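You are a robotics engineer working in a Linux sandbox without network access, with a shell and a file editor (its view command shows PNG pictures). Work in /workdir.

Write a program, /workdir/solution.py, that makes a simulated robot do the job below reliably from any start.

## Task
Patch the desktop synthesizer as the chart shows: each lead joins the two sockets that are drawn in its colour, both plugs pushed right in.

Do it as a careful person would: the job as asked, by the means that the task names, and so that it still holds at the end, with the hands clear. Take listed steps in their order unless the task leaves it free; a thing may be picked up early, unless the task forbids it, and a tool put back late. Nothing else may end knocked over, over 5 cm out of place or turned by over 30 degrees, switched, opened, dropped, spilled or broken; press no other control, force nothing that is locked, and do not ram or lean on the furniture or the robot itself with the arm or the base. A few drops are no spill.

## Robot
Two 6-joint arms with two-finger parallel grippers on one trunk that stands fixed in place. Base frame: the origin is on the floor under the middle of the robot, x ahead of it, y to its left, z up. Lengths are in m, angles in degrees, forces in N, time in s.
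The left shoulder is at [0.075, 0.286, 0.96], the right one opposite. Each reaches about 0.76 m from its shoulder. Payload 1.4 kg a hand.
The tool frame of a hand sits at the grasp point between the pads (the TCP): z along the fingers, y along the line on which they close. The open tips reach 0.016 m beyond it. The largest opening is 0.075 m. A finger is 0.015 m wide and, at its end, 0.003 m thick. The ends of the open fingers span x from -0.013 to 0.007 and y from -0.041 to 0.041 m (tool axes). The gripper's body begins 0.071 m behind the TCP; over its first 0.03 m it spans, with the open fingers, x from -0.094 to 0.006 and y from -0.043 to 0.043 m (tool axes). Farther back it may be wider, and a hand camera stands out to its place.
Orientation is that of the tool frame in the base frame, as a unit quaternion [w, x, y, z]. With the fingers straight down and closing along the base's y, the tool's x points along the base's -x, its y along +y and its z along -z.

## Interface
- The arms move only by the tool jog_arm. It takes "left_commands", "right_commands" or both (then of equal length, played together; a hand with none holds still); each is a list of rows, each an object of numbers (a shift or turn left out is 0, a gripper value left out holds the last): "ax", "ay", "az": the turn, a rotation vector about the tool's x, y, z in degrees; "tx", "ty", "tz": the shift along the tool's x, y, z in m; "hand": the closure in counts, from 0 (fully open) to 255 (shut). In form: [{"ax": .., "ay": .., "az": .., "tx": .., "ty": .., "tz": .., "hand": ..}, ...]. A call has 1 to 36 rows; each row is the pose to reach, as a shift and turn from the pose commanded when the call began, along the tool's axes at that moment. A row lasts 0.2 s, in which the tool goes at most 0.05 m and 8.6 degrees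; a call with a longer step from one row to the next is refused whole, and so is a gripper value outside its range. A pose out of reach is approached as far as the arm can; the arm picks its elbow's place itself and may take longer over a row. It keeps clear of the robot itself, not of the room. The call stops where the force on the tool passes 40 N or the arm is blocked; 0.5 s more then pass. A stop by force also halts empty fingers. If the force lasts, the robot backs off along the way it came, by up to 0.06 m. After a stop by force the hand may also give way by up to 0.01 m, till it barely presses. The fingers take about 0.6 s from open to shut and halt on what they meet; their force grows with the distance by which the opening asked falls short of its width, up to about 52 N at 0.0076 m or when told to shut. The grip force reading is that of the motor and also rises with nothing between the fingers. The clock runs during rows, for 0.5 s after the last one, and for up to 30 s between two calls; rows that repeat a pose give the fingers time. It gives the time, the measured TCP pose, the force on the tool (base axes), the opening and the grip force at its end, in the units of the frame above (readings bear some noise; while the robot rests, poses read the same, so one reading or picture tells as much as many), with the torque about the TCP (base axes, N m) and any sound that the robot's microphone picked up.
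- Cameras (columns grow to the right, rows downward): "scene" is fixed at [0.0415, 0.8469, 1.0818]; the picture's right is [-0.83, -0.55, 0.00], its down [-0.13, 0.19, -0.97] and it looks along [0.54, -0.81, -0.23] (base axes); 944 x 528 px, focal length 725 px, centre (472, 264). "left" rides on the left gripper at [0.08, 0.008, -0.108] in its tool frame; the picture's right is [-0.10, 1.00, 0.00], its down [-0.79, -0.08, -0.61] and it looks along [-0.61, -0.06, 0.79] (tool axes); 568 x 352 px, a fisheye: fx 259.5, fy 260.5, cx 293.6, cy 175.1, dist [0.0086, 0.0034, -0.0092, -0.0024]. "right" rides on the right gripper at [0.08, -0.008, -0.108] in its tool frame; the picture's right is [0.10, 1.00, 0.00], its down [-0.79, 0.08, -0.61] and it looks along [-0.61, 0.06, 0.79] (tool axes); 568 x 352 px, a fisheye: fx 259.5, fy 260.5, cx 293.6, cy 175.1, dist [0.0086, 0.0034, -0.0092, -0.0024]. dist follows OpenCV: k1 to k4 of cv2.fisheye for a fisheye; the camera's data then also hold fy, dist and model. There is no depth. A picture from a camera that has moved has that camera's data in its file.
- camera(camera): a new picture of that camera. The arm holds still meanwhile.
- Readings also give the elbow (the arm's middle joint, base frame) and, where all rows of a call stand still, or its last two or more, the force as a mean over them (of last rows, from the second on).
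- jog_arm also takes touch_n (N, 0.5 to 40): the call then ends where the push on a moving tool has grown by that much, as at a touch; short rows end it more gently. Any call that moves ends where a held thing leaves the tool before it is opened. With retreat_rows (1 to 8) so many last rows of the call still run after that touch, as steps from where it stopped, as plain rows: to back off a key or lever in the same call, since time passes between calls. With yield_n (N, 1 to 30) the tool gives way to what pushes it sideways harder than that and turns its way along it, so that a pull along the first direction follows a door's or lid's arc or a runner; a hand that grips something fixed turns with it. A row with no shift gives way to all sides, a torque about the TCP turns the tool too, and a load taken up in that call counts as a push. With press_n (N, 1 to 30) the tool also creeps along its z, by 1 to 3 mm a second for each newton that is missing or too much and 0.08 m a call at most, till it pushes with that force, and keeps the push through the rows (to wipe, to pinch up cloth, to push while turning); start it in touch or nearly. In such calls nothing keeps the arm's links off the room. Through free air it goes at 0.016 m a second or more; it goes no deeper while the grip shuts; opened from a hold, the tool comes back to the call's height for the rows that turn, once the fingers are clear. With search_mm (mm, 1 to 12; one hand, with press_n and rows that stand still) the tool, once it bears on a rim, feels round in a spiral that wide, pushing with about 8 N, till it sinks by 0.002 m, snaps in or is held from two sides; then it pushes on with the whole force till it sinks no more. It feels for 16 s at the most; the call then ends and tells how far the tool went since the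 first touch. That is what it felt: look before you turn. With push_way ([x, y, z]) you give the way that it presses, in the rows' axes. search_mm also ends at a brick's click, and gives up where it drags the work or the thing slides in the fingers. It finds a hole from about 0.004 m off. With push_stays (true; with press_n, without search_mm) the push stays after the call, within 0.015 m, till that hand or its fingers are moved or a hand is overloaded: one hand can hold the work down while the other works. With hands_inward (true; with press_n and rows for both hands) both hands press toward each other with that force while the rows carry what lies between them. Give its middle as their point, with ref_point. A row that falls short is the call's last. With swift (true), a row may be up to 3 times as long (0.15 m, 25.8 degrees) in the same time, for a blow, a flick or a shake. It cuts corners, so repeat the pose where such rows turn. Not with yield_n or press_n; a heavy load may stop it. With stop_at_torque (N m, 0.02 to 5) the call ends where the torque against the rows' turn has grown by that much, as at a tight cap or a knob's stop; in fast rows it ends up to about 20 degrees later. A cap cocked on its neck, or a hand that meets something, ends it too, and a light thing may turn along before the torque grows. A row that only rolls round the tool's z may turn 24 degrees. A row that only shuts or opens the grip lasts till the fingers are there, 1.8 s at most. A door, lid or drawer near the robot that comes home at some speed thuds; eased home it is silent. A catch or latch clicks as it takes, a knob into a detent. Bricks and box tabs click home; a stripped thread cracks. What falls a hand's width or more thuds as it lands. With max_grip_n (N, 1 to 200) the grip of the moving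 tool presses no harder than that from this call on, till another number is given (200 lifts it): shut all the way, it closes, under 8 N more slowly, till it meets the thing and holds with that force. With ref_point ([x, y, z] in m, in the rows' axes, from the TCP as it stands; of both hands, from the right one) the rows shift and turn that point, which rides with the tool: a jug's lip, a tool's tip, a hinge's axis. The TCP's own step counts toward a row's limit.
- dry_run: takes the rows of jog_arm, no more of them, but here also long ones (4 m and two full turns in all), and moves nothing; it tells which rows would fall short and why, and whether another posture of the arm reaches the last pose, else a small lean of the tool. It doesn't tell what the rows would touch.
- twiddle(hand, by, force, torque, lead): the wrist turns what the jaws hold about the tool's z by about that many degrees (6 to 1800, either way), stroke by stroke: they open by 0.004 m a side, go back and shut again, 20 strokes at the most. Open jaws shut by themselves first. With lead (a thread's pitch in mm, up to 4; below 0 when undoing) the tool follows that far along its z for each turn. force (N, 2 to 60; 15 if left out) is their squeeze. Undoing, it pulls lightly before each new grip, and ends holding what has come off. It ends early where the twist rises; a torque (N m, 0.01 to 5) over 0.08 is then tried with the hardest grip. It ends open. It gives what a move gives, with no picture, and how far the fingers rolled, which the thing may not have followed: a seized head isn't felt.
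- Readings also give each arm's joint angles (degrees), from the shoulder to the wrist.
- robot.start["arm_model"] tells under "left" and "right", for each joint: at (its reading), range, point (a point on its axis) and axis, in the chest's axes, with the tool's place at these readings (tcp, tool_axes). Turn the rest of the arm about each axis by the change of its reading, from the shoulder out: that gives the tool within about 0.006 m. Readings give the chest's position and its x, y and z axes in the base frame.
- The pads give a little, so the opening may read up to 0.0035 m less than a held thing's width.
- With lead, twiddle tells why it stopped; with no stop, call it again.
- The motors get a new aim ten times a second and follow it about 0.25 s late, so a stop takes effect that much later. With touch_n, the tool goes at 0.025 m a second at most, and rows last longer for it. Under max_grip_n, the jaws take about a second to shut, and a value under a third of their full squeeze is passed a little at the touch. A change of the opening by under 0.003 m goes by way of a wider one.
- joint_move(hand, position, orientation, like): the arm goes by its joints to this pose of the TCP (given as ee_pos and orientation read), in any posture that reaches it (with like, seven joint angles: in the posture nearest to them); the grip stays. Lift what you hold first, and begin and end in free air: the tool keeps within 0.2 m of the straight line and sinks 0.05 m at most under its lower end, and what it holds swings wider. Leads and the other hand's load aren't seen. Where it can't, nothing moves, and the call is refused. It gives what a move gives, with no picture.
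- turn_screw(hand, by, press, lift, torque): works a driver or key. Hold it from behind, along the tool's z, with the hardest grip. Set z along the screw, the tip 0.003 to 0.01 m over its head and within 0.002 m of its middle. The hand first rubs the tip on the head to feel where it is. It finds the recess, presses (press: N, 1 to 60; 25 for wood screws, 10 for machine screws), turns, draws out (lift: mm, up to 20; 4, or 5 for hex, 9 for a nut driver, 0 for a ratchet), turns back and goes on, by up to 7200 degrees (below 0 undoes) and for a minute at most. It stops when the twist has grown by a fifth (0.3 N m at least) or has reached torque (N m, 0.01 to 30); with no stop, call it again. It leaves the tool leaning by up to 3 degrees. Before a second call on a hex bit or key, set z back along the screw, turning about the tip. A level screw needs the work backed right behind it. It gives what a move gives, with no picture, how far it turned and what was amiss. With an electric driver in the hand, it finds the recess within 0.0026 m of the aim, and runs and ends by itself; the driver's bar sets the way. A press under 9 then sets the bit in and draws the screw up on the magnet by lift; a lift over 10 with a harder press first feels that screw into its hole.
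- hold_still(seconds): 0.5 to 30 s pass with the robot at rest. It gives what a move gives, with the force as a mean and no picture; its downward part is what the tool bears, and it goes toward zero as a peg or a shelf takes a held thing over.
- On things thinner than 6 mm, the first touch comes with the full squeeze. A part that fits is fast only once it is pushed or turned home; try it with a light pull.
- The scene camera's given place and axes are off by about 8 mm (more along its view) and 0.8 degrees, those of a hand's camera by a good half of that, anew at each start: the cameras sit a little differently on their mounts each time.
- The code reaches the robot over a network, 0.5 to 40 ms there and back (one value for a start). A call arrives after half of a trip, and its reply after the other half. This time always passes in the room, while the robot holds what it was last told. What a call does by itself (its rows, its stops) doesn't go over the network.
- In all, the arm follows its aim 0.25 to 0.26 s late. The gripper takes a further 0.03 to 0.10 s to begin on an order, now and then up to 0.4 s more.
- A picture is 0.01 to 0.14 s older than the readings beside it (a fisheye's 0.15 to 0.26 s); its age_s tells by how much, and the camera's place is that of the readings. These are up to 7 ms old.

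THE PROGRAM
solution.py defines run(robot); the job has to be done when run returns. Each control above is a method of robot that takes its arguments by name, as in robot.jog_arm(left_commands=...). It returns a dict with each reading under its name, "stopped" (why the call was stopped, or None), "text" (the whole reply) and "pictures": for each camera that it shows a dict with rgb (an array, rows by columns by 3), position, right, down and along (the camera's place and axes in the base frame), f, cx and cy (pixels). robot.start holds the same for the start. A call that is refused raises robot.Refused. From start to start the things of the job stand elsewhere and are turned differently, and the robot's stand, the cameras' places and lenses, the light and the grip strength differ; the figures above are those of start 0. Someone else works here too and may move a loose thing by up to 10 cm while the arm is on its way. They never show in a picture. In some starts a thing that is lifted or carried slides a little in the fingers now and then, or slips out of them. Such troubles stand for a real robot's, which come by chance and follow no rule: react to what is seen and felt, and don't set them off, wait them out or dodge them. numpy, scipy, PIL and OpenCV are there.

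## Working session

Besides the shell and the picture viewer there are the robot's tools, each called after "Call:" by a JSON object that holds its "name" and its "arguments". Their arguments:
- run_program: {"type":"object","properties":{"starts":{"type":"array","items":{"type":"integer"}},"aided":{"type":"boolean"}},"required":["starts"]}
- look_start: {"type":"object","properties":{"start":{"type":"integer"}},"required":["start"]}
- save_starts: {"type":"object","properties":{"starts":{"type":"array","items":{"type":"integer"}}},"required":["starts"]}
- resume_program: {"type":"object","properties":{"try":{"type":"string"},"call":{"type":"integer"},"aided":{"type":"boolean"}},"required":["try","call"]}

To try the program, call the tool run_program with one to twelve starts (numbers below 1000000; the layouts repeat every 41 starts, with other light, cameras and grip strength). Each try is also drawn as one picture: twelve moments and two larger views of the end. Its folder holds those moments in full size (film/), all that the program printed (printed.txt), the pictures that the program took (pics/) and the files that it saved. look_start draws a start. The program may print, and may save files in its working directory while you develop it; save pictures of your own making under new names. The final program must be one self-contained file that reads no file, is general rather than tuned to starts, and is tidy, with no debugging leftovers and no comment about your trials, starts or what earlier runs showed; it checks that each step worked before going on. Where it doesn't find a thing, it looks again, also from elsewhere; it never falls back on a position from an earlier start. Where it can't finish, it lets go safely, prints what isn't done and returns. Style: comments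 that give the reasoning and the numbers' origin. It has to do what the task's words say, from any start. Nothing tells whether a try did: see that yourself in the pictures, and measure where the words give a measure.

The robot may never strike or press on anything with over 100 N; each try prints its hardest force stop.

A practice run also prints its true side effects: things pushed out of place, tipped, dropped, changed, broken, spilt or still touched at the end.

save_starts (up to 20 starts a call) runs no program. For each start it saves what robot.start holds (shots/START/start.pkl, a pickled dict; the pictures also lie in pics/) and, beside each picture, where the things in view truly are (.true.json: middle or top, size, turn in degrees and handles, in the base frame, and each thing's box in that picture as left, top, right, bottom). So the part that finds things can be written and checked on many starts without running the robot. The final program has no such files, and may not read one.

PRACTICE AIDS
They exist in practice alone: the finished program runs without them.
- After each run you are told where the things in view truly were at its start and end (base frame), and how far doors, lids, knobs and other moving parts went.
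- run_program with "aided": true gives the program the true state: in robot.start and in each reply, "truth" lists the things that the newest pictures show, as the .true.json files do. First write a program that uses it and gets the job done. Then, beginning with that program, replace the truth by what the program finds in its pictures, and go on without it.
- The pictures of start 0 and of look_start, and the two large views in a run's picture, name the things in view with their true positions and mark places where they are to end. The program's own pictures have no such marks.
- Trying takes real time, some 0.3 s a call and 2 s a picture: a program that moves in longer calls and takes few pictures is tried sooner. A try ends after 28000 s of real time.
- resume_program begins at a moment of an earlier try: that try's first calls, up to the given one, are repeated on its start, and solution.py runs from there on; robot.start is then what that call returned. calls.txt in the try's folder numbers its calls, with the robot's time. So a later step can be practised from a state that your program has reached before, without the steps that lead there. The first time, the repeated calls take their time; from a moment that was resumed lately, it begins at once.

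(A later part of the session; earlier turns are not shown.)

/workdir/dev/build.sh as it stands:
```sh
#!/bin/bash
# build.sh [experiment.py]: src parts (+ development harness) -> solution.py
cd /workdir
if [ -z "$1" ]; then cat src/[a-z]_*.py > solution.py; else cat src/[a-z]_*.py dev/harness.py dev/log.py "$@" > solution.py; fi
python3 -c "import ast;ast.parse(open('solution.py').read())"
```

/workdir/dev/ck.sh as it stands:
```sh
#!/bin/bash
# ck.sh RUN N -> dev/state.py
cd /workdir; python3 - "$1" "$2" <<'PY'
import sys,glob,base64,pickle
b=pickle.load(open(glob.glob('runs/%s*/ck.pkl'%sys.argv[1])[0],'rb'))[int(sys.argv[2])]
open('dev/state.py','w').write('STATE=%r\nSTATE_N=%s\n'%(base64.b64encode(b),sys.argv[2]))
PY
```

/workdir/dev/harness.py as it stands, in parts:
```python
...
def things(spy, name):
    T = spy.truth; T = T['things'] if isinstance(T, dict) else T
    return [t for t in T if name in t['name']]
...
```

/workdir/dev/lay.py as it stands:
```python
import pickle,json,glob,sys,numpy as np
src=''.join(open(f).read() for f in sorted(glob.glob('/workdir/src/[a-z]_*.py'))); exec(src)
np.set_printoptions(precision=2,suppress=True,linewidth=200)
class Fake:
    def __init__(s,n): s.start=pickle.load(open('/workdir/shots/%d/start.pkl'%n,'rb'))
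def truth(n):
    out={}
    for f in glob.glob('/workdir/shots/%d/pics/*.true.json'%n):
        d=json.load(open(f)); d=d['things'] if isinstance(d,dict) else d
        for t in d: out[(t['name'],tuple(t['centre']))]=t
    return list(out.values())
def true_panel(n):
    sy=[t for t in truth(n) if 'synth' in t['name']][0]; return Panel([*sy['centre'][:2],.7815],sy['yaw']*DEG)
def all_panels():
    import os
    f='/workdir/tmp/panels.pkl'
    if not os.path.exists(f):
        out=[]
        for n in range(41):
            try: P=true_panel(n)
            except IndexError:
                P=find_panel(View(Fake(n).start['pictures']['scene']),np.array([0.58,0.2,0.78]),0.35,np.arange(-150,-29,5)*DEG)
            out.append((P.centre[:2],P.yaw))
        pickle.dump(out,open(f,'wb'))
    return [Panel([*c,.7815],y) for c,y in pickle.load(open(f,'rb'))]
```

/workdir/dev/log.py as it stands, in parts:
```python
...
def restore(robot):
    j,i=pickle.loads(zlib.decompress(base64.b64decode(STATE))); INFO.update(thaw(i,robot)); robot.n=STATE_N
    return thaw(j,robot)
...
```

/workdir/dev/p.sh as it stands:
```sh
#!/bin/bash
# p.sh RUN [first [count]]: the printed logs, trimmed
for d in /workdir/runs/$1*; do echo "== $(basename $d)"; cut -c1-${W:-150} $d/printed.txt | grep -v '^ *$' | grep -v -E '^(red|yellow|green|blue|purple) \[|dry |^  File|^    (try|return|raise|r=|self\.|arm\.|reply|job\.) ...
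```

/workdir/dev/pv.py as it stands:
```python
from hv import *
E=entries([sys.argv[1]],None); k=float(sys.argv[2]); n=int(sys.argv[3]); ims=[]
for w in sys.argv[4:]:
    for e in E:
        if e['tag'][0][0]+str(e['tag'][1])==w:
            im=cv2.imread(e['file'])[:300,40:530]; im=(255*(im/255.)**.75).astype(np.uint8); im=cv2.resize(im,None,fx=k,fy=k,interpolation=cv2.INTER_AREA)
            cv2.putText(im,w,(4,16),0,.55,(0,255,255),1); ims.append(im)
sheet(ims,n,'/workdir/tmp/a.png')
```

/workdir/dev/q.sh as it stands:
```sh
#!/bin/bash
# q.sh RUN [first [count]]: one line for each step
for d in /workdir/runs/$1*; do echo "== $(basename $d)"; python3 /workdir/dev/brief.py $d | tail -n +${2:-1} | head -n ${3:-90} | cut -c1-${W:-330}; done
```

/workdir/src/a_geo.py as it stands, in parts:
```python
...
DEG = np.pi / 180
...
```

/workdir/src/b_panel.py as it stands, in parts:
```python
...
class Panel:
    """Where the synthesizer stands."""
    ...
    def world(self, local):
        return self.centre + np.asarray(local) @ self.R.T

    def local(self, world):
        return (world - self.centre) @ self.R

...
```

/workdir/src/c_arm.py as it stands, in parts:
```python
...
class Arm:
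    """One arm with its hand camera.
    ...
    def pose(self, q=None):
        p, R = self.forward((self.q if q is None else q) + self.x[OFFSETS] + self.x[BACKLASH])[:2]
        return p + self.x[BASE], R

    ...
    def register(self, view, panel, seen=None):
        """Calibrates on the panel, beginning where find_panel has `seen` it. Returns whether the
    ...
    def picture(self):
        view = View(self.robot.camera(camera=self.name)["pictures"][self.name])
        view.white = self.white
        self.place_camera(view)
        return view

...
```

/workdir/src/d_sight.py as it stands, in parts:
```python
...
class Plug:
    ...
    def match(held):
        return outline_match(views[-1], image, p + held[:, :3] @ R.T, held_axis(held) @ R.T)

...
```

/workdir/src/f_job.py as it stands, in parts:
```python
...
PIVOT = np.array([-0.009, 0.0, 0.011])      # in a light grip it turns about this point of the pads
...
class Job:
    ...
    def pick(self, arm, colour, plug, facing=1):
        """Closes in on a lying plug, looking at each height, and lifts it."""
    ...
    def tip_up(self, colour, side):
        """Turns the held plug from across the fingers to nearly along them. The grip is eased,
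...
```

```bash
cd /workdir; cat dev/log.py dev/hv.py dev/sh.py dev/mv.py; dev/q.sh 039
```

```text
import base64, zlib
def freeze(o):
    if isinstance(o,TableMap): return ('OBJ','TableMap',{'label':o.label.astype(np.uint8),'z':float(o.points[0,0,2])})
    if isinstance(o,(Job,Arm,Panel,Plug)): return ('OBJ',type(o).__name__,{k:freeze(v) for k,v in o.__dict__.items() if k!='robot' and not isinstance(v,View)})
    if isinstance(o,dict): return {k:freeze(v) for k,v in o.items()}
    if isinstance(o,list): return [freeze(v) for v in o]
    if isinstance(o,set): return ('SET',[a.name if isinstance(a,Arm) else a for a in o])
    return o
def thaw(o,robot):
    if isinstance(o,tuple) and o and isinstance(o[0],str) and o[0]=='OBJ':
        if o[1]=='TableMap':
            m=TableMap(Panel([0,0,o[2]['z']+CASE_HEIGHT],0)); m.label=o[2]['label'].astype(int); return m
        c=globals()[o[1]]; x=c.__new__(c); x.__dict__={k:thaw(v,robot) for k,v in o[2].items()}
        if c in (Job,Arm): x.robot=robot
        if c is Job: x.parked={getattr(x,n) for n in x.parked}
        return x
    if isinstance(o,tuple) and o and isinstance(o[0],str) and o[0]=='SET': return set(o[1])
    if isinstance(o,dict): return {k:thaw(v,robot) for k,v in o.items()}
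    if isinstance(o,list): return [thaw(v,robot) for v in o]
    return o
LOG=[]; CK={}; INFO={}; STACK=[]
def cnt(v):
    if not hasattr(v,'counts'): return '-'
    (a,b),h=v.counts; return '%d/%d %d/%d h%d%s'%(*a,*b,h,'' if getattr(v,'on_panel',True) else ' OFF')
MOVES=[]
def instrument(robot,steps,scene=()):
    count={'left':0,'right':0}
    def near_truth(job,arm):
        if not robot.truth: return None
        sy=things(robot,'synth')
        if sy: INFO['TP']=Panel([*sy[0]['centre'][:2],.7815],sy[0]['yaw']*DEG)
        if 'TP' not in INFO: return None
        p,R=arm.pose(); best=None
        for t in things(robot,'patch plug'):
            c=job.panel.world(INFO['TP'].local(np.array(t['centre']))); d=(c-p)@R
            if best is None or np.linalg.norm(d)<np.linalg.norm(best[0]): best=(d,t,c)
        return best if best and np.linalg.norm(best[0])<.1 else None
    pic=Arm.picture
    def picture(arm):
        v=pic(arm); count[arm.name]+=1; v.tag=(arm.name,count[arm.name]); return v
    Arm.picture=picture
    play=Arm.play
    def play2(arm,path,opening=None,**o):
        q0,a0=arm.q.copy(),arm.aim.copy(); r=play(arm,path,opening,**o)
        MOVES.append(dict(n=robot.n,arm=arm.name,q0=q0,a0=a0,path=np.array(path),q=arm.q.copy(),o=list(o),where=list(STACK),force=arm.force)); return r
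    Arm.play=play2
    def show(x):
        if isinstance(x,Arm): return x.name
        if isinstance(x,float): return '%.2f'%x
        if isinstance(x,np.ndarray) and len(x)==5: return ''
        if isinstance(x,Plug): return '%s/%d'%(x.centre[:2].round(3),azimuth(x.axis)/DEG)
        return str(x.round(3) if isinstance(x,np.ndarray) else x)
    def logview(self,arm,r):
        INFO['job']=None; t=near_truth(self,arm); s=''; lean=np.arcsin(-arm.pose()[1][2,0])/DEG
        if t: s='%s %s tilt %d lean %.0f'%(t[1]['name'][:3],(t[0]*1e3).round(1),t[1]['tilt'],lean)
        print('#%d      %s%d %s'%(robot.n,r.tag[0][0],r.tag[1],cnt(r)),s,'@'+STACK[-1][:3] if STACK else '')
        LOG.append(dict(tag=r.tag,n=robot.n,where=list(STACK),R=r.R,C=r.C,hand=r.hand,white=r.white,opening=arm.opening,panel=(self.panel.centre,self.panel.yaw),truth=robot.truth,near=t,lean=lean,seated=dict(getattr(self,'seated',{}))))
    wh=Pin.where
    def wh2(self):
        r=wh(self); logview(self,self.arm,self.view); return r
    Pin.where=wh2
    def wrapm(name):
        f=getattr(Job,name)
        def g(self,*a,**k):
            if name!='look':
                print('#%d %s%s'%(robot.n,' '*len(STACK),name),*[show(x) for x in a if not isinstance(x,(tuple,list,View))])
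                CK.setdefault(robot.n,zlib.compress(pickle.dumps((freeze(self),freeze(INFO)))))
            STACK.append(name)
            try: r=f(self,*a,**k)
            except Trouble as e: print('#%d !! %s: %s'%(robot.n,name,e)); raise
            finally: STACK.pop()
            if name=='look': logview(self,a[0],r)
            if name in scene: robot.camera(camera='scene')
            return r
        setattr(Job,name,g)
    for n in ('look',)+tuple(steps): wrapm(n)
    fh=find_held_plug
    def fh2(*a):
        r=fh(*a); print('      held',(r[0][:3]*1e3).round(1),(r[0][3:]/DEG).round(1),'score %.2f'%r[1]); return r
    globals()['find_held_plug']=fh2
def restore(robot):
    j,i=pickle.loads(zlib.decompress(base64.b64decode(STATE))); INFO.update(thaw(i,robot)); robot.n=STATE_N
    return thaw(j,robot)
def save():
    pickle.dump(LOG,open('log.pkl','wb')); pickle.dump(CK,open('ck.pkl','wb')); pickle.dump(MOVES,open('moves.pkl','wb'))
STEPS=('pick','lay','stage','tip_up','insert','overview','plug_in','put_down')
from lay import *
from u import loadpic, sheet, plots
import os
def entries(runs,where=('insert',)):
    out=[]
    for r in runs:
        for d in sorted(glob.glob('/workdir/runs/%s*'%r)):
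            if not os.path.exists(d+'/log.pkl'): continue
            L=pickle.load(open(d+'/log.pkl','rb')); fs={a:sorted(glob.glob(d+'/pics/*_%s.png'%a),key=lambda f:int(os.path.basename(f).split('_')[0])) for a in ('left','right')}
            for e in L:
                if where and not (e.get('where') and e['where'][-1] in where): continue
                a,i=e['tag']; f=fs[a][i-1+(len(fs[a])>0 and os.path.basename(fs[a][0]).startswith('000'))] if i<=len(fs[a]) else None
                if f: e['file']=f; e['run']=os.path.basename(d); out.append(e)
    return out
def view_of(e):
    v=View(loadpic(e['file'])); v.R,v.C,v.hand,v.white,v.opening=e['R'],e['C'],e['hand'],e['white'],e['opening']; return v
if __name__=='__main__':
    E=entries([sys.argv[1]],None); want=list(map(int,sys.argv[2:])); ims=[]
    for e in E:
        if e['tag'][0]=='left' and e['tag'][1] in want:
            v=view_of(e); im=v.rgb[105:255,255:325,::-1]; im=(255*(im/255.)**.55).astype(np.uint8); im=cv2.resize(im,None,fx=3.5,fy=3.5,interpolation=cv2.INTER_CUBIC)
            cv2.putText(im,str(e['tag'][1]),(4,16),0,.55,(0,255,255),1); ims.append(im)
    sheet(ims,6,'/workdir/tmp/a.png')
import sys; from u import *
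# usage: sh.py run cam ncols scale [x0 y0 x1 y1] [first last]
run,cam,n,k=sys.argv[1],sys.argv[2],int(sys.argv[3]),float(sys.argv[4])
d=glob.glob('/workdir/runs/%s*'%run)[0]
fs=[f for f in sorted(glob.glob(d+'/pics/*.png'),key=lambda f:int(os.path.basename(f).split('_')[0])) if any(c in os.path.basename(f) for c in cam.split(','))]
a=list(map(int,sys.argv[5:]))
if len(a) in (2,6): fs=[f for f in fs if a[-2]<=int(os.path.basename(f).split('_')[0])<=a[-1]]
ims=[]
for f in fs:
    im=cv2.imread(f)
    if len(a)>=4: im=im[a[1]:a[3],a[0]:a[2]]
    im=(255*(im/255.)**.8).astype(np.uint8)
    im=cv2.resize(im,None,fx=k,fy=k,interpolation=cv2.INTER_CUBIC if k>1 else cv2.INTER_AREA)
    cv2.putText(im,os.path.basename(f)[:-4],(4,16),0,.55,(0,255,255),1); ims.append(im)
sheet(ims,n,'/workdir/tmp/a.png'); print(len(ims))
from lay import *
run,a,b=sys.argv[1],int(sys.argv[2]),int(sys.argv[3])
d=glob.glob('../runs/%s*'%run)[0]; M=pickle.load(open(d+'/moves.pkl','rb'))
A={n:Arm(Fake(int(d.split('start')[1])%41),n) for n in ('left','right')}
np.set_printoptions(precision=1)
for m in M:
    if a<=m['n']<=b:
        f=lambda q:A[m['arm']].forward(q)[0]*1e3
        print(m['n'],m['o'][:2],'rows',len(m['path']),'cmd step',f(m['path'][-1])-f(m['a0']),'moved',f(m['q'])-f(m['q0']),'F',m['force'],'lag',(m['path'][-1]-m['q'])/DEG)
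== 039_start2
 ov
#22 purple 0 ST pickr[0.356-0.244]/-178 lay pickl[0.420.075]/180 {l8[-2 -1 19]t68/-0} tip {l12[-3 2 10]t17/23} h[-5 0 13]20 s.25 lay #80ins {l14[-3 0 10]t6/20} h[-5 0 12]18 s.50 T-3.1 L[0 -1 -7] P0+13 d-13.1f2
#100 purple 8 ov pickl[0.3910.307]/-172 {l24[-2 -1 18]t63/0} tip {l28[-9 -1 13]t11/22} h[-10 0 13]33 s.49 #133ins {l30[-10 0 12]t1/33} h[-10 0 13]34 s.52 T-0.9 L[0 0 -4] P0+12 d-13.7f0
#153 red 1 pickl[0.355-0.003]/160 {l39[-5 5 21]t90/0} tip {l43[-10 1 14]t18/23} h[-10 0 13]34 s.40 lay #188ins {l45[-10 0 14]t0/35} h[-10 0 13]34 s.52 T-0.8 L[0 -1 -7] P0+12 d-13.5f0
#208 red 10 ov pickl[0.4970.506]/170 {l55[-1 0 21]t90/0} tip {l59[-10 -1 16]t12/22} h[-10 0 15]33 s.47 #241ins {l61[-10 0 14]t1/33} h[-10 0 14]34 s.47 T-0.6 L[0 0 -5] P0+11 d-13.8f1
#261 green 4 ST pickr[0.356-0.195]/-179 lay pickl[0.4350.06]/180 {l70[-1 2 26]t90/1} tip {l74[-7 1 16]t14/23} h[-7 0 16]26 s.33 lay #320ins {l76[-7 -1 16]t2/26} h[-7 0 17]25 s.50 T-1.6 L[0 -1 -7] P0+12 d-13.6f6
#340 green 11 ov pickl[0.3990.189]/160 {l86[-2 -1 18]t68/-0} tip {l90[-9 1 17]t18/22} h[-9 0 16]32 s.31 #373ins {l91[-17 -2 22]t9/32} #375 !! insert: the left hand does not hold the green plug
   DOWN
#377 green 11 ov ov ov ov ov ov DOWN
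#390 green 11 ov ov ov ov ov ov DOWN
#403 green 11 ov ov ov ov ov ov DOWN
#416 green 11 ov ov ov ov ov ov DOWN
#429 green 11 ov ov ov ov ov ov DOWN
#442 yellow 5 ST pickr[0.352-0.219]/-176 lay pickl[0.480.]/180 {l124[2 1 20]t90/16} tip {l128[-8 1 16]t16/23} h[-9 0 16]31 s.32 lay #500ins {l130[-9 0 16]t1/32} h[-9 0 15]32 s.45 T-0.7 L[0 -1 -7] P0+12 d-13.5f3
#520 yellow 14 ov pickl[0.3920.165]/150 {l140[-3 0 21]t72/0} tip <#547 the held thing left the tool> {l142[0 1 7]t50/23} #548 !! tip_up: the left hand does not hold the yellow plug
   DOWN
#550 yellow 14 ov ov ov ov ov DOWN
#561 yellow 14 ov ov ov ov ov DOWN
#572 yellow 14 ov ov ov ov ov DOWN
#583 yellow 14 ov ov ov ov ov DOWN
#594 yellow 14 ov ov ov ov ov DOWN
#605 blue 6 ST pickr[0.355-0.171]/-179 lay pickl[0.4350.015]/180 {l170[0 0 19]t90/0} tip <#654 the held thing left the tool> {l172[1 1 10]t69/23} #655 !! tip_up: the left hand does not hold the blue plug
   DOWN
#657 blue 6 ov pickl[0.4740.075]/51 {l176[1 2 18]t90/-0} tip {l180[-9 1 14]t17/23} h[-9 0 13]32 s.37 lay #694ins {l182[-9 0 13]t0/33} h[-9 -1 13]31 s.44 T-0.8 L[1 0 -7] P0+19 d-12.6f2
#715 blue 13 ov pickl[0.3830.158]/-161 {l192[-3 -1 20]t73/-0} tip {l196[-8 0 12]t16/23} h[-9 0 13]31 s.40 #748ins {l198[-8 1 12]t1/32} h[-9 0 14]31 s.45 T-1.8 L[0 0 -6] P0+13 d-13.7f0 <#765 left hand out of reach, : row 1 (row 1: the arm can't take that p>
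  calls 769
== 039_start5
 ov
#18 purple 0 ST pickr[0.271-0.258]/-179 lay pickl[0.270.075]/180 {l7[-1 -1 20]t90/0} tip {l11[-8 -1 16]t8/22} h[-10 0 18]30 s.50 lay #78ins {l13[-11 0 18]t2/31} h[-9 0 17]31 s.54 T-0.9 L[0 -1 -6] P0+21 d-13.6f4
#99 purple 8 ov pickl[0.3280.462]/165 {l23[1 5 16]t67/-0} tip {l27[-11 -3 16]t13/22} h[-9 0 14]34 s.42 #132ins {l29[-11 1 15]t1/33} h[-10 0 14]35 s.56 T-0.5 L[0 0 -4] P0+12 d-13.5f1
#152 red 1 pickl[0.28-0.086]/-163 {l38[1 4 22]t90/0} tip {l42[-7 0 16]t6/22} h[-8 0 16]28 s.51 lay #188ins {l44[-9 1 15]t1/28} h[-8 0 15]30 s.54 T-0.5 L[0 -1 -6] P0+12 d-13.5f4
#208 red 10 ov pickl[0.2950.394]/179 {l54[-1 3 20]t68/0} tip {l58[-11 -2 16]t14/21} h[-9 0 13]33 s.43 #241ins {l60[-11 0 15]t1/33} h[-10 0 15]35 s.60 T-0.7 L[0 1 -3] P0+10 d-13.6f1
#261 green 4 ST pickr[0.27-0.208]/-179 lay pickl[0.270.075]/180 {l69[-1 2 21]t80/0} tip {l73[-5 -2 14]t2/22} h[-7 0 16]26 s.46 lay #322ins {l75[-7 0 14]t2/26} h[-7 0 15]24 s.48 T-1.1 L[-1 0 -6] P0+19 d-13.5f5
#343 green 11 ov pickl[0.2640.333]/159 {l85[-2 1 19]t73/0} tip <#371 the held thing left the tool> {l87[1 -1 7]t52/22} #372 !! tip_up: the left hand does not hold the green plug
   DOWN
#374 green 11 ov pickl[0.3080.088]/158 {l91[2 1 22]t57/0} tip <#400 the held thing left the tool> {l93[5 0 10]t50/22} #402 !! tip_up: the left hand does not hold the green plug
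   DOWN
#404 green 11 ov pickl[0.3080.078]/156 {l97[1 0 20]t68/0} tip <#430 the held thing left the tool> {l99[3 0 8]t54/22} #432 !! tip_up: the left hand does not hold the green plug
   DOWN
#434 green 11 ov pickl[0.320.084]/146 {l103[2 1 20]t63/0} tip <#460 the held thing left the tool> {l105[4 -1 8]t55/22} #462 !! tip_up: the left hand does not hold the green plug
   DOWN
#464 green 11 ov pickl[0.3080.091]/148 {l109[-4 0 21]t65/-0} tip <#490 the held thing left the tool> {l111[-1 2 8]t52/21} #492 !! tip_up: the left hand does not hold the green plug
   DOWN
#494 green 11 ov pickl[0.3250.07]/155 {l116[-1 -1 23]t59/0} tip <#523 the held thing left the tool> {l118[2 2 12]t51/22} #525 !! tip_up: the left hand does not hold the green plug
   DOWN
#527 yellow 5 ST pickr[0.27-0.233]/-177 lay pickl[0.270.015]/180 {l121[-6 -1 26]t75/0} tip {l125[-7 2 11]t1/22} h[-6 0 11]24 s.51 lay <#587 left hand out of reach, : row 9 (row 9: the arm would meet the ro> {l125[-7 2 11]t1/22} #587 !! lay: the left arm was stopped: out of reach
   DOWN
#592 yellow 5 ov pickl[0.257-0.042]/153 {l129[-5 2 21]t90/-8} tip {l133[-9 1 18]t8/22} h[-9 -1 18]30 s.48 lay <#639 left hand out of reach, : row 7 (row 7: the arm would meet the ro> {l133[-9 1 18]t8/22} #639 !! lay: the left arm was stopped: out of reach
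   DOWN
#644 yellow 5 ov pickl[0.2610.035]/110 {l138[5 2 25]t88/1} tip <#679 the held thing left the tool> {l140[0 2 10]t66/22} #680 !! tip_up: the left hand does not hold the yellow plug
   DOWN
#682 yellow 5 ov <#683 heard: thud, thud> ov ov ov ov ov ov ov ov DOWN
#703 yellow 5 ov ov ov ov ov ov ov ov ov DOWN
#724 yellow 5 ov ov ov ov ov ov ov ov ov DOWN
#745 blue 6 ST pickr[0.241-0.17]/-170 lay pickl[0.2850.015]/180 {l158[-2 0 19]t90/0} tip {l162[-10 2 16]t9/22} h[-9 0 15]30 s.48 lay #812ins {l164[-9 0 16]t1/30} h[-9 0 16]32 s.48 T-1. L[0 -1 -4] P0+9 d-13.6f3
#832 blue 13 ov pickl[0.3070.014]/-167 {l174[-2 -1 21]t90/0} tip {l178[-9 2 16]t8/22} h[-9 0 16]30 s.51 #867ins-0.35 {l180[-9 0 15]t1/30} h[-10 0 17]31 s.33 T-2. L[-1 0 -4] P0+9 d-13.1f3
  calls 888
```

View /workdir/runs/039_start5/film.png

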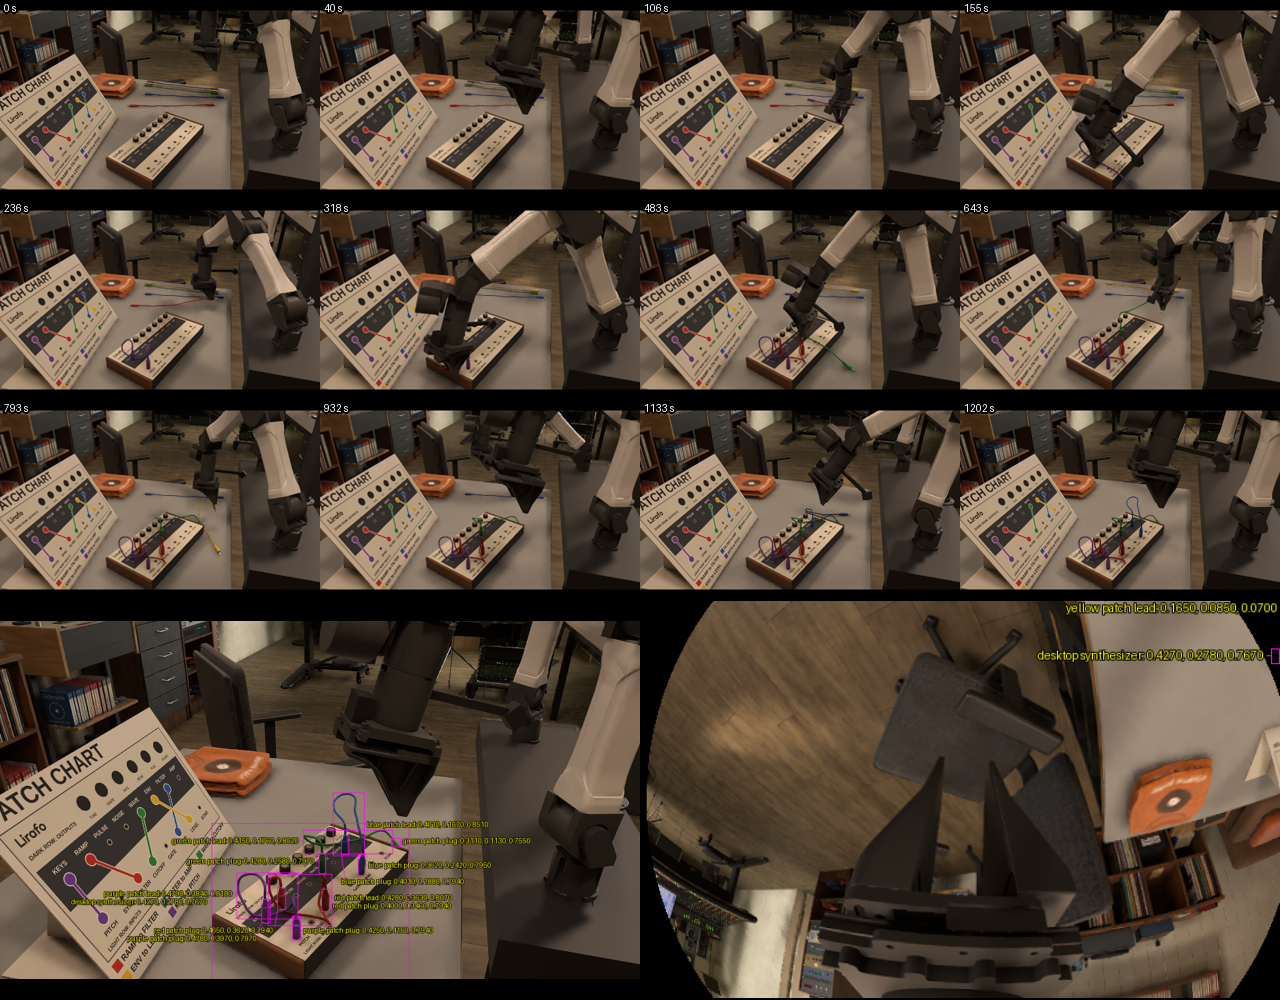

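```bash
cd /workdir; grep -n -A22 '^#343 ' runs/039_start5/printed.txt | cut -c1-200 | head -60; sed -n 358,374p runs/039_start5/calls.txt | cut -c1-220; cd dev; python3 mv.py 039_start5 358 372; python3 pv.py 039_start5 0.85 3 l85 l86 l87 l88 l92 l93
```

```text
198:#343 plug_in green 11
199:#343  overview left [0.24  0.348 0.752]
200-#345      l82 14/14 10/11 h5  @ove
201-   |#346 dry left hand would fall short: row 10 (row 10: the arm would meet the robot's body; short by 0.013 m and 0.0 degrees; no clear posture reaches the last p
202-#347  pick left green [0.264 0.333]/159
203-#350      l83 - gre [-1.4  2.4 68. ] tilt 73 lean -0 @pic
204-#353      l84 - gre [-0.1  3.  36.7] tilt 73 lean 0 @pic
205-#356      l85 - gre [-1.6  1.2 18.8] tilt 73 lean 0 @pic
206-#360  tip_up green 1.00
207-   tilt 0
208-#362      l86 18/18 6/6 h1 gre [ 0.2 -0.5  7.1] tilt 53 lean 21 @tip
209-#364      l87 18/18 8/8 h1 gre [ 0.7 -0.7  7.2] tilt 52 lean 22 @tip
210-   reached [ 29.1 -11.6] 0 lean 22
211-   reached [26.  -9.8] 2 lean 20
212-   reached [16.6 -4.3] 3 lean 12
213-   reached [14.1 -0.4] 2 lean 2
214-   |#371 stopped in row 4 (left hand): the held thing left the tool; the commanded pose is now the measured one
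215-   reached [20.4 -1. ] 3 lean -5
216-#372 !! tip_up: the left hand does not hold the green plug
217-#372 !! plug_in: the left hand does not hold the green plug
218-#372 put_down left green
219-#374 plug_in green 11
220-#374  overview left [0.311 0.115 0.843]
221-#376      l88 5/9 58/59 h11  @ove
358 497.5 s jog_arm
359 498.6 s jog_arm
360 499.8 s jog_arm
361 505.1 s jog_arm
362 505.1 s camera
363 506.3 s jog_arm
364 506.3 s camera
365 507.3 s jog_arm
366 508.3 s jog_arm
367 510.1 s jog_arm
368 512.0 s jog_arm
369 513.3 s jog_arm
370 514.7 s jog_arm
371 516.0 s jog_arm
372 517.0 s jog_arm
373 518.1 s jog_arm
374 519.6 s jog_arm
358 [] rows 3 cmd step [ -0.5  -0.9 -13. ] moved [  0.   -0.1 -12.1] F [ 0.7 -0.6  2.1] lag [-0.   0.8  0.5 -0.6  0.2  0.5]
359 ['pressing', 'max_grip_n'] rows 2 cmd step [0. 0. 0.] moved [-0.   0.  -0.4] F [ 0.1 -1.2  2.9] lag [-0.   0.7  0.5 -0.5  0.2  0.5]
360 [] rows 3 cmd step [ 7.9  0.3 52. ] moved [-0.9 -1.  45.2] F [-0.1  1.  -1.2] lag [-0.1 -0.6 -0.6  0.4  0.3 -0. ]
361 [] rows 16 cmd step [  40.9 -218.5   29.7] moved [  51.  -217.3   38.9] F [ 0.4 -0.1  2. ] lag [ 0.4  0.3  1.1 -0.8 -0.5 -0.2]
363 [] rows 3 cmd step [ -4.8  -2.3 -45.4] moved [ -4.8  -3.5 -46.6] F [1.  0.3 1.7] lag [-0.1  0.6  0.5  0.  -0.7 -0.5]
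365 [] rows 2 cmd step [  3.9   8.1 -14.5] moved [  1.    5.9 -15. ] F [0.7 0.  0.7] lag [-0.5  0.5  0.5 -0.4 -0.5 -0.5]
366 ['pressing', 'max_grip_n'] rows 2 cmd step [0. 0. 0.] moved [-0.4  0.6 -1.2] F [-1.8  0.5  1.5] lag [-0.3  0.4  0.2  0.  -0.3 -0.3]
367 ['pressing'] rows 4 cmd step [ 6.9 14.4  0.7] moved [ 6.6  9.1 -0.3] F [ 0.2 -1.5  0.6] lag [-0.3 -0.1  0.5  0.5  1.3 -0.1]
368 ['pressing'] rows 4 cmd step [ 2.2 14.7  4.3] moved [-0.3  3.5  2.3] F [-1.  -2.8 -1.2] lag [-0.5 -0.4  0.2  1.9  4.7  0.7]
369 ['pressing'] rows 4 cmd step [2.4 7.6 9.6] moved [-1.1  9.2  7.3] F [-2.5 -1.4 -2.3] lag [-0.3  0.2 -0.6  2.1  5.2  0.9]
370 ['pressing'] rows 4 cmd step [3.2 6.  8.9] moved [0.1 0.7 5.6] F [-4.  -1.8 -1.3] lag [-0.6  0.8 -1.2  3.4  6.7  0.5]
371 ['pressing'] rows 4 cmd step [ 2.4 -1.   5.5] moved [ 0.1 -8.6  0.4] F [ 0.4 -2.9 -1.4] lag [-0.8  1.2 -1.3  4.8  8.9  0.6]
372 ['pressing', 'max_grip_n'] rows 2 cmd step [0. 0. 0.] moved [ 0.4  0.5 -0.3] F [ 1.4 -2.  -1.5] lag [ 0.1 -0.1 -0.   0.1 -0.  -0. ]
```

View /workdir/tmp/a.png

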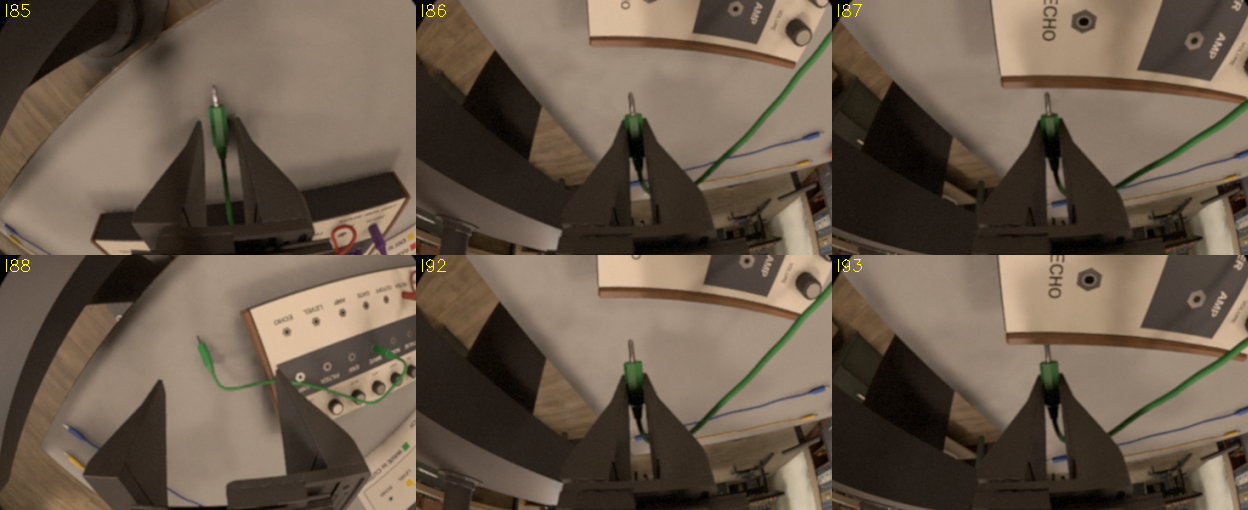

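```bash
cd /workdir; python3 - <<'E'
import re,glob
for d in sorted(glob.glob('runs/039*')+glob.glob('runs/038*')):
    L=open(d+'/printed.txt').read().split('\n'); print(d)
    for i,l in enumerate(L):
        if re.match(r'#\d+ +tip_up',l):
            s=re.sub(r'\s+',' ',l)[:26]
            for m in L[i+1:i+16]:
                m=re.sub(r'\s+',' ',m).strip()
                if m.startswith('reached'): s+=' '+re.sub(r'\.\d*','',m[8:]).replace(' lean ','/').replace('[ ','[')
                elif 'left the tool' in m: s+=' LEFT'+m.split()[4]
                elif m.startswith('held'): s+=' '+m; break
                elif '!!' in m: break
                elif re.match(r'#\d+ l\d+',m) and 'tilt' in m and s.count('tilt')==0: s+=' '+m[m.index('['):m.index('@')].replace('tilt','tilt')
            print(s)
E
```

```text
runs/038_start2
#58 tip_up purple 1 [-3.3 1.2 8. ] tilt 49 lean 23  [26 -13] 1/23 [19 -11] 5/20 [14 -2] 5/13 [13 -3] 7/4 [13 1] 6/-5 held [-6.1 -0.3 10.1] [22.3 0. ] score 0.30
#113 tip_up purple -1.0 [-1.1 -0.8 3. ] tilt 38 lean 22  [25 -13] 1/21 [19 -9] 3/18 [15 -2] 3/12 [13 -2] 4/2 [13 0] 4/-7 held [-11.1 -0.1 11.2] [35.5 -0.3] score 0.45
#161 tip_up red 1 [-2.7 1.4 11.5] tilt 68 lean 23  [29 -15] 3/23 [24 -11] 6/21 [15 -0] 5/13 [14 -0] 4/4 [14 -0] 4/-5 held [-9.8 -0.2 13.4] [33.8 -0.4] score 0.39
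#215 tip_up red -1.0 [-2.4 -0.8 12.2] tilt 77 lean 22  [29 -13] 1/22 [26 -9] 3/20 [15 -1] 2/12 [14 -0] 1/2 [13 -0] 2/-7 held [-9.9 -0. 13.7] [33.4 0.4] score 0.41
runs/038_start5
#55 tip_up purple 1 [-1.7 -0.7 11.4] tilt 69 lean 21  [29 -11] -1/22 [27 -9] 2/20 [17 -3] 2/12 [14 -0] 1/2 [14 0] 1/-7 held [-9.1 -0.3 14.7] [31.5 -1.1] score 0.49
#112 tip_up purple -1.0 [-0.8 -2.4 19.7] tilt 104 lean 22  [30 -14] 2/22 [28 -8] 3/20 [27 -1] 2/14 [17 -1 ] 2/2 [13 0] 1/-7 held [-6.9 -0.2 12.9] [34.6 0.2] score 0.11
#163 tip_up red 1 [ 0.6 -1.3 10.6] tilt 71 lean 22  [32 -11] 0/22 [29 -9] 2/20 [17 -4] 3/12 [14 0] 2/2 [14 1 ] 1/-7 held [-9. -0.3 14.8] [29.5 -0.6] score 0.52
#217 tip_up red -1.0 [-4. -2.4 12.2] tilt 68 lean 22  [29 -15] 3/21 [25 -10] 5/19 [15 0] 2/11 [14 1] 1/2 [14 1] 0/-8 held [-8.9 -0.1 12.8] [31.3 0.2] score 0.45
#310 tip_up green 1 [ 0.4 -1.3 11.6] tilt 72 lean 22  [31 -11] 0/22 [29 -10] 2/20 [16 -3] 2/11 [14 -1] 3/2 [14 1] 2/-7 held [-9.7 -0.3 15.2] [31.8 -0.6] score 0.49
#365 tip_up green 1.0 [-0.6 -0.6 14. ] tilt 64 lean 20  [27 -12] 1/21 [25 -10] 3/19 [16 -4] 5/11 LEFT4 [18 -2] 6/6 [-11 17] -8/-14
runs/039_start2
#58 tip_up purple 1 [1.2 2.2 4.9] tilt 46 lean 23  [30 -14] 2/23 [20 -12] 6/20 [15 -2] 5/13 [13 -3] 7/4 [13 1] 6/-5 held [-5.1 -0.4 12.6] [19.9 0.4] score 0.25
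#116 tip_up purple -1.00 [ 0.5 -0.6 5.4] tilt 43 lean 22  [27 -11] -1/22 [22 -8] 0/19 [16 -4] 1/12 [13 -2] 3/2 [13 -0] 3/-7 held [-9.5 -0.3 13. ] [33.2 -0.1] score 0.49
#167 tip_up red 1 [-1.8 1.2 11.9] tilt 69 lean 22  [31 -14 ] 2/23 [27 -11] 5/21 [16 -1] 4/13 [14 -1] 4/4 [14 -0] 5/-5 held [-9.6 -0.3 12.9] [33.9 -0.4] score 0.40
#224 tip_up red -1.00 [-1.8 -0.7 11.3] tilt 69 lean 22  [30 -12] 0/22 [27 -10] 3/20 [15 -1] 2/11 [14 -0] 1/2 [14 -0] 1/-7 held [-9.7 -0.1 14.7] [33.2 0.6] score 0.47
#298 tip_up green 1 [ 0.3 1. 10.7] tilt 70 lean 23  [33 -13] 2/23 [20 -11 ] 5/20 [17 -3] 5/14 [14 -3 ] 7/4 [14 1] 6/-5 held [-6.7 -0.2 15.8] [25.9 -0.1] score 0.33
#356 tip_up green 1.00 [2. 1.7 6.9] tilt 46 lean 23  [30 -16] 3/23 [22 -13] 8/20 [15 -0] 6/13 [14 0] 6/4 [14 0] 5/-5 held [-8.9 -0.1 15.7] [31.6 0.8] score 0.31
#479 tip_up yellow 1 [-0.4 0.9 11.7] tilt 85 lean 23  [33 -14] 2/24 [30 -10] 5/22 [15 -1] 3/13 [13 -0] 3/4 [13 -1] 4/-5 held [-9.4 -0.1 16.5] [31.4 0.3] score 0.32
#536 tip_up yellow 1.00 [-0.6 1. 7.5] tilt 50 lean 23  [29 -15] 3/23 [21 -13 ] 7/20 [14 0] 5/13 [13 0] 4/4 LEFT4 [18 1] 2/-4
#642 tip_up blue 1 [ 0.6 0.5 10.1] tilt 69 lean 23  [32 -16] 3/23 [20 -11] 7/20 [15 -1] 5/13 [13 -1] 6/4 LEFT4 [19 -7] 11/-0
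#673 tip_up blue 1 [-1.6 0.9 10.8] tilt 68 lean 23  [30 -12] 1/23 [25 -10] 3/21 [15 -2] 3/13 [13 -2] 4/4 [13 -0] 5/-5 held [-8.7 -0.3 13.1] [32.3 -0.7] score 0.37
#731 tip_up blue 1.00 [-1.1 0.1 8.3] tilt 52 lean 23  [28 -16] 3/23 [20 -12 ] 7/20 [14 -0] 5/13 [13 0] 4/4 [13 0] 4/-6 held [-8.9 -0.3 13.2] [31.4 -0.5] score 0.40
runs/039_start5
#56 tip_up purple 1 [ 0.3 -0.4 11.3] tilt 69 lean 22  [31 -11] 0/22 [29 -9] 2/20 [17 -3] 2/12 [14 -1] 3/2 [14 1] 1/-7 held [-9.8 -0.4 17.9] [30.4 -0.6] score 0.50
#115 tip_up purple -1.00 [ 1.3 -1.9 6.4] tilt 45 lean 22  [30 -14] 2/22 [19 -10] 5/18 [14 -0] 3/11 [13 0] 2/2 [13 0] 2/-7 held [-9.4 -0.1 13.5] [33.5 0. ] score 0.42
#167 tip_up red 1 [ 2.6 -1.3 11.1] tilt 69 lean 22  [32 -9] -2/23 [30 -8] -1/21 [16 -2] -1/12 [14 -2] 0/2 [14 -1] 1/-7 held [-8.4 -0.3 16. ] [28. -0.4] score 0.51
#224 tip_up red -1.00 [-0.1 -2. 7. ] tilt 48 lean 21  [30 -15] 3/22 [24 -10] 5/19 [15 -1] 4/11 [13 -0 ] 3/2 [13 0] 3/-8 held [-9.1 -0.1 13.4] [33.1 0. ] score 0.43
#300 tip_up green 1 [ 1.9 -1.4 9.3] tilt 62 lean 22  [31 -11] 0/22 [28 -9] 1/20 [17 -3] 2/12 [14 -0] 2/2 [14 -0] 2/-7 held [-7.3 -0.2 15.7] [25.7 0.2] score 0.46
#360 tip_up green 1.00 [ 0.2 -0.5 7.1] tilt 53 lean 21  [29 -11] 0/22 [26 -9] 2/20 [16 -4] 3/12 [14 -0] 2/2 LEFT4 [20 -1 ] 3/-5
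#390 tip_up green 1.00 [ 5.1 -0.9 10.4] tilt 50 lean 22  [31 -11] 0/22 [21 -11] 3/18 [16 -4] 4/12 LEFT3 [20 -2] 5/10 [12 5] 1/-7
#420 tip_up green 1.00 [ 1.7 -0.8 7.8] tilt 54 lean 22  [31 -11] -1/22 [21 -11] 3/18 [16 -4] 4/12 LEFT4 [18 -2] 5/5 [-12 15] -7/-15
#450 tip_up green 1.00 [ 3.6 -0.9 8.2] tilt 55 lean 22  [32 -11] 0/23 [21 -10] 3/18 [16 -4] 4/12 LEFT4 [18 -1] 4/5 [-10 14] -8/-13
#480 tip_up green 1.00 [-1.7 2.5 9.4] tilt 51 lean 22  [28 -11 ] -1/22 [20 -9] 2/18 [16 -3] 2/12 LEFT4 [20 -3] 4/4 [-9 14] -8/-14
#513 tip_up green 1.00 [ 1.5 2.1 11.5] tilt 51 lean 22  [30 -11] -1/22 [21 -11] 3/19 [16 -3] 4/11 LEFT4 [20 -5] 7/4 [-13 16] -6/-14
#566 tip_up yellow 1 [-1.3 1.8 8.7] tilt 55 lean 22  [29 -11] 0/22 [25 -9] 2/19 [16 -2] 1/11 [14 -1] 1/2 [14 0 ] 1/-8 held [-6.3 -0.3 11.4] [24.4 0.1] score 0.51
#618 tip_up yellow 1 [-0.6 1.8 12.5] tilt 62 lean 22  [30 -11] 0/22 [26 -9] 1/20 [16 -3] 1/11 [14 -0] 1/2 [14 -0] 1/-7 held [-9.3 -0.6 18. ] [29.5 -1.2] score 0.48
#668 tip_up yellow 1 [-0.5 1.6 10.6] tilt 67 lean 22  [32 -12] 1/22 [27 -10] 3/20 [19 -3] 3/12 [14 1] 2/2 LEFT3 [17 -2] 4/0
#791 tip_up blue 1 [-1. 2.1 10.1] tilt 72 lean 22  [31 -10] -1/22 [30 -9] 1/21 [16 -4] 2/12 [14 -2] 3/2 [13 1] 2/-7 held [-8.7 -0. 15.4] [29.5 -0.2] score 0.48
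#848 tip_up blue 1.00 [-1.2 2.1 11.5] tilt 69 lean 22  [31 -11] 0/22 [27 -9 ] 1/20 [15 -3] 2/11 [14 -1] 2/2 [14 1] 1/-8 held [-9.1 -0.5 15.7] [30.1 -0.8] score 0.51
```

```bash
cd /workdir; ls runs/039_start5/film; cd dev; python3 - <<'E'
import cv2,glob,numpy as np
fs=sorted(glob.glob('../runs/039_start5/film/*'))
ims=[cv2.imread(f) for f in fs]; print([i.shape for i in ims][:3])
out=[cv2.resize(ims[k][200:500,300:760],None,fx=1.4,fy=1.4,interpolation=cv2.INTER_CUBIC) for k in (7,8)]
cv2.imwrite('../tmp/a.png',(255*(np.hstack(out)/255.)**.7).astype(np.uint8))
E
```

```text
00_0s.png
01_40s.png
02_106s.png
03_155s.png
04_236s.png
05_318s.png
06_483s.png
07_643s.png
08_793s.png
09_932s.png
10_1133s.png
11_1202s.png
[(400, 640, 3), (400, 640, 3), (400, 640, 3)]
```

View /workdir/tmp/a.png

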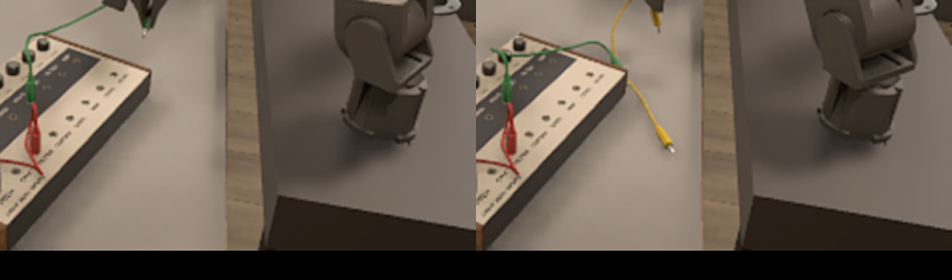

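```bash
cd /workdir; cat > dev/tp.py <<'E'
def probe(job, robot, tag, arm=None):
    arm = arm or job.left
    v = arm.picture(); arm.register(v, job.panel)
    p,R = arm.pose(); best=None
    sy=things(robot,'synth')
    if sy: INFO['TP']=Panel([*sy[0]['centre'][:2],.7815],sy[0]['yaw']*DEG)
    for t in things(robot,'patch plug'):
        c=job.panel.world(INFO['TP'].local(np.array(t['centre']))); d=(c-p)@R
        if best is None or np.linalg.norm(d)<np.linalg.norm(best[0]): best=(d,t)
    lean=np.arcsin(-R[2,0])/DEG
    x,_,z = job.panel.local(p+R@PIVOT)*1e3
    print('  %s piv [%.0f %.0f] lean %.0f | c %s th %.0f | op %.1f ff %.1f F %s'%(tag,abs(x)-168,z,lean,(best[0]*1e3).round(1),best[1]['tilt']+lean,arm.opening*1e3,robot.last[arm.name+'_finger_force'],arm.force))
E
cat > dev/e1.py <<'E'
def experiment(robot):
    job=restore(robot); arm=job.left
    job.pick(arm,'green',job.seen['green'][0])
    play=Arm.play
    def play2(a,path,opening=None,**o):
        play(a,path,opening,**o)
        if o.get('pressing'): probe(job,robot,'')
    Arm.play=play2
    job.tip_up('green',1)
E
dev/ck.sh 039_start5 347; dev/build.sh dev/state.py dev/tp.py dev/e1.py; python3 - <<'E'
import pickle
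s=pickle.load(open('/workdir/shots/5/start.pkl','rb')); print(s['arm_model']['left']['range'])
E
```

```text
[[-148.0, 173.0], [-88.0, 118.0], [0.0, 0.0], [2.0, 175.0], [-88.0, 88.0], [2.0, 178.0], [-118.0, 118.0]]
```

Call:
{"name": "resume_program", "arguments": {"try": "039_start5", "call": 347, "aided": true}}

```text
start 5: the program ran to its end; ended at 521 s after 36 calls; force stops 0; side effects: pat green b is still touched; pat green lead is still touched; picture: runs/040_start5/film.png
truly, at the start (base frame, m): red patch lead middle [0.449, -0.035, 0.743]; red patch plug middle [0.279, -0.086, 0.745], turned -69.0 degrees; red patch plug middle [0.62, 0.016, 0.745], turned 111.0 degrees; blue patch lead middle [0.414, -0.142, 0.743]; blue patch plug middle [0.238, -0.171, 0.745], turned -76.0 degrees; blue patch plug middle [0.589, -0.112, 0.745], turned 103.0 degrees; green patch lead middle [0.445, -0.21, 0.743]; green patch plug middle [0.267, -0.21, 0.745], turned -84.0 degrees; green patch plug middle [0.623, -0.21, 0.745], turned 94.0 degrees; yellow patch lead middle [0.445, -0.235, 0.743]; yellow patch plug middle [0.267, -0.235, 0.745], turned -84.0 degrees; yellow patch plug middle [0.623, -0.235, 0.745], turned 95.0 degrees; purple patch lead middle [0.445, -0.26, 0.743]; purple patch plug middle [0.267, -0.26, 0.745], turned -84.0 degrees; purple patch plug middle [0.623, -0.26, 0.745], turned 95.0 degrees; desktop synthesizer middle [0.427, 0.277, 0.767], turned -109.0 degrees
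truly, at the end (base frame, m): red patch lead middle [0.428, 0.363, 0.807]; red patch plug middle [0.465, 0.362, 0.794], turned -20.0 degrees; red patch plug middle [0.4, 0.346, 0.794], turned -153.0 degrees; blue patch lead middle [0.414, -0.142, 0.743]; blue patch plug middle [0.238, -0.171, 0.745], turned -76.0 degrees; blue patch plug middle [0.589, -0.112, 0.745], turned 103.0 degrees; green patch lead middle [0.389, 0.151, 0.841]; green patch plug middle [0.428, 0.257, 0.797], turned -44.0 degrees; green patch plug middle [0.302, 0.094, 0.828], turned 74.0 degrees; yellow patch lead middle [0.445, -0.235, 0.743]; yellow patch plug middle [0.267, -0.235, 0.745], turned -84.0 degrees; yellow patch plug middle [0.623, -0.235, 0.745], turned 95.0 degrees; purple patch lead middle [0.479, 0.384, 0.818]; purple patch plug middle [0.478, 0.397, 0.797], turned -129.0 degrees; purple patch plug middle [0.425, 0.416, 0.794], turned -151.0 degrees; desktop synthesizer middle [0.427, 0.277, 0.767], turned -109.0 degrees
```

```bash
cd /workdir; dev/p.sh 040; python3 - <<'E'
import pickle
for r in ('039_start5','039_start2'):
  L=pickle.load(open('/workdir/runs/%s/log.pkl'%r,'rb'))
  last=None
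  for e in L:
    T=e['truth']; T=T['things'] if isinstance(T,dict) else T
    s=sorted((t['name'][:3],round(t['centre'][1],2),round(t['centre'][2]*1e3,1),t['tilt']) for t in T if 'plug' in t['name'] and .79<t['centre'][2]<.80 and t['tilt']<10)
    for x in s:
        if x[2]>794.6 and (x[:3] not in (last or [])): print(r,e['n'],e['where'],x); last=(last or [])+[x[:3]]
E
```

```text
== 040_start5
   tilt 0
   piv [40 -12] lean 22 | c [ 0.7 -0.8  7. ] th 73 | op 10.8 ff 5.5 F [-1.2 -0.1  1.9]
   piv [29 -12] lean 22 | c [ 0.2 -0.9  6.4] th 74 | op 10.8 ff 5.7 F [ 1.9 -2.6 -0.1]
   reached [ 29.5 -12.4] 0 lean 22
   piv [26 -11] lean 19 | c [-1.  -1.   6.8] th 63 | op 10.8 ff 4.8 F [ 0.2 -2.2 -0.5]
   reached [ 26.3 -10.8] 3 lean 19
   piv [19 -4] lean 12 | c [-5.2 -0.2 12.6] th 50 | op 10.8 ff 3.9 F [-1.3 -2.3 -3.2]
   reached [18.8 -4.2] 4 lean 12
   piv [17 1] lean 3 | c [-7.3 -0.8 13.7] th 41 | op 10.8 ff 4.5 F [-3.4 -1.9 -2.4]
   reached [16.8  1.2] 2 lean 3
   piv [17 2] lean -7 | c [-8.1 -0.5 14.5] th 34 | op 10.8 ff 4.7 F [-4.2 -1.9 -1.3]
   reached [17.2  1.9] 1 lean -7
   piv [17 2] lean -7 | c [-8.1 -0.6 14.5] th 34 | op 9.9 ff 56.1 F [-3.8 -3.4 -0.8]
calls 383
039_start5 98 ['plug_in', 'insert'] ('pur', 0.4, 795.0, 2)
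039_start5 117 ['plug_in', 'tip_up'] ('pur', 0.4, 797.0, 1)
039_start5 342 ['plug_in', 'insert'] ('gre', 0.26, 795.0, 2)
039_start5 362 ['plug_in', 'tip_up'] ('gre', 0.26, 797.0, 1)
039_start5 883 ['plug_in', 'insert'] ('blu', 0.24, 795.0, 2)
039_start2 711 ['plug_in', 'insert'] ('blu', 0.16, 795.0, 2)
```

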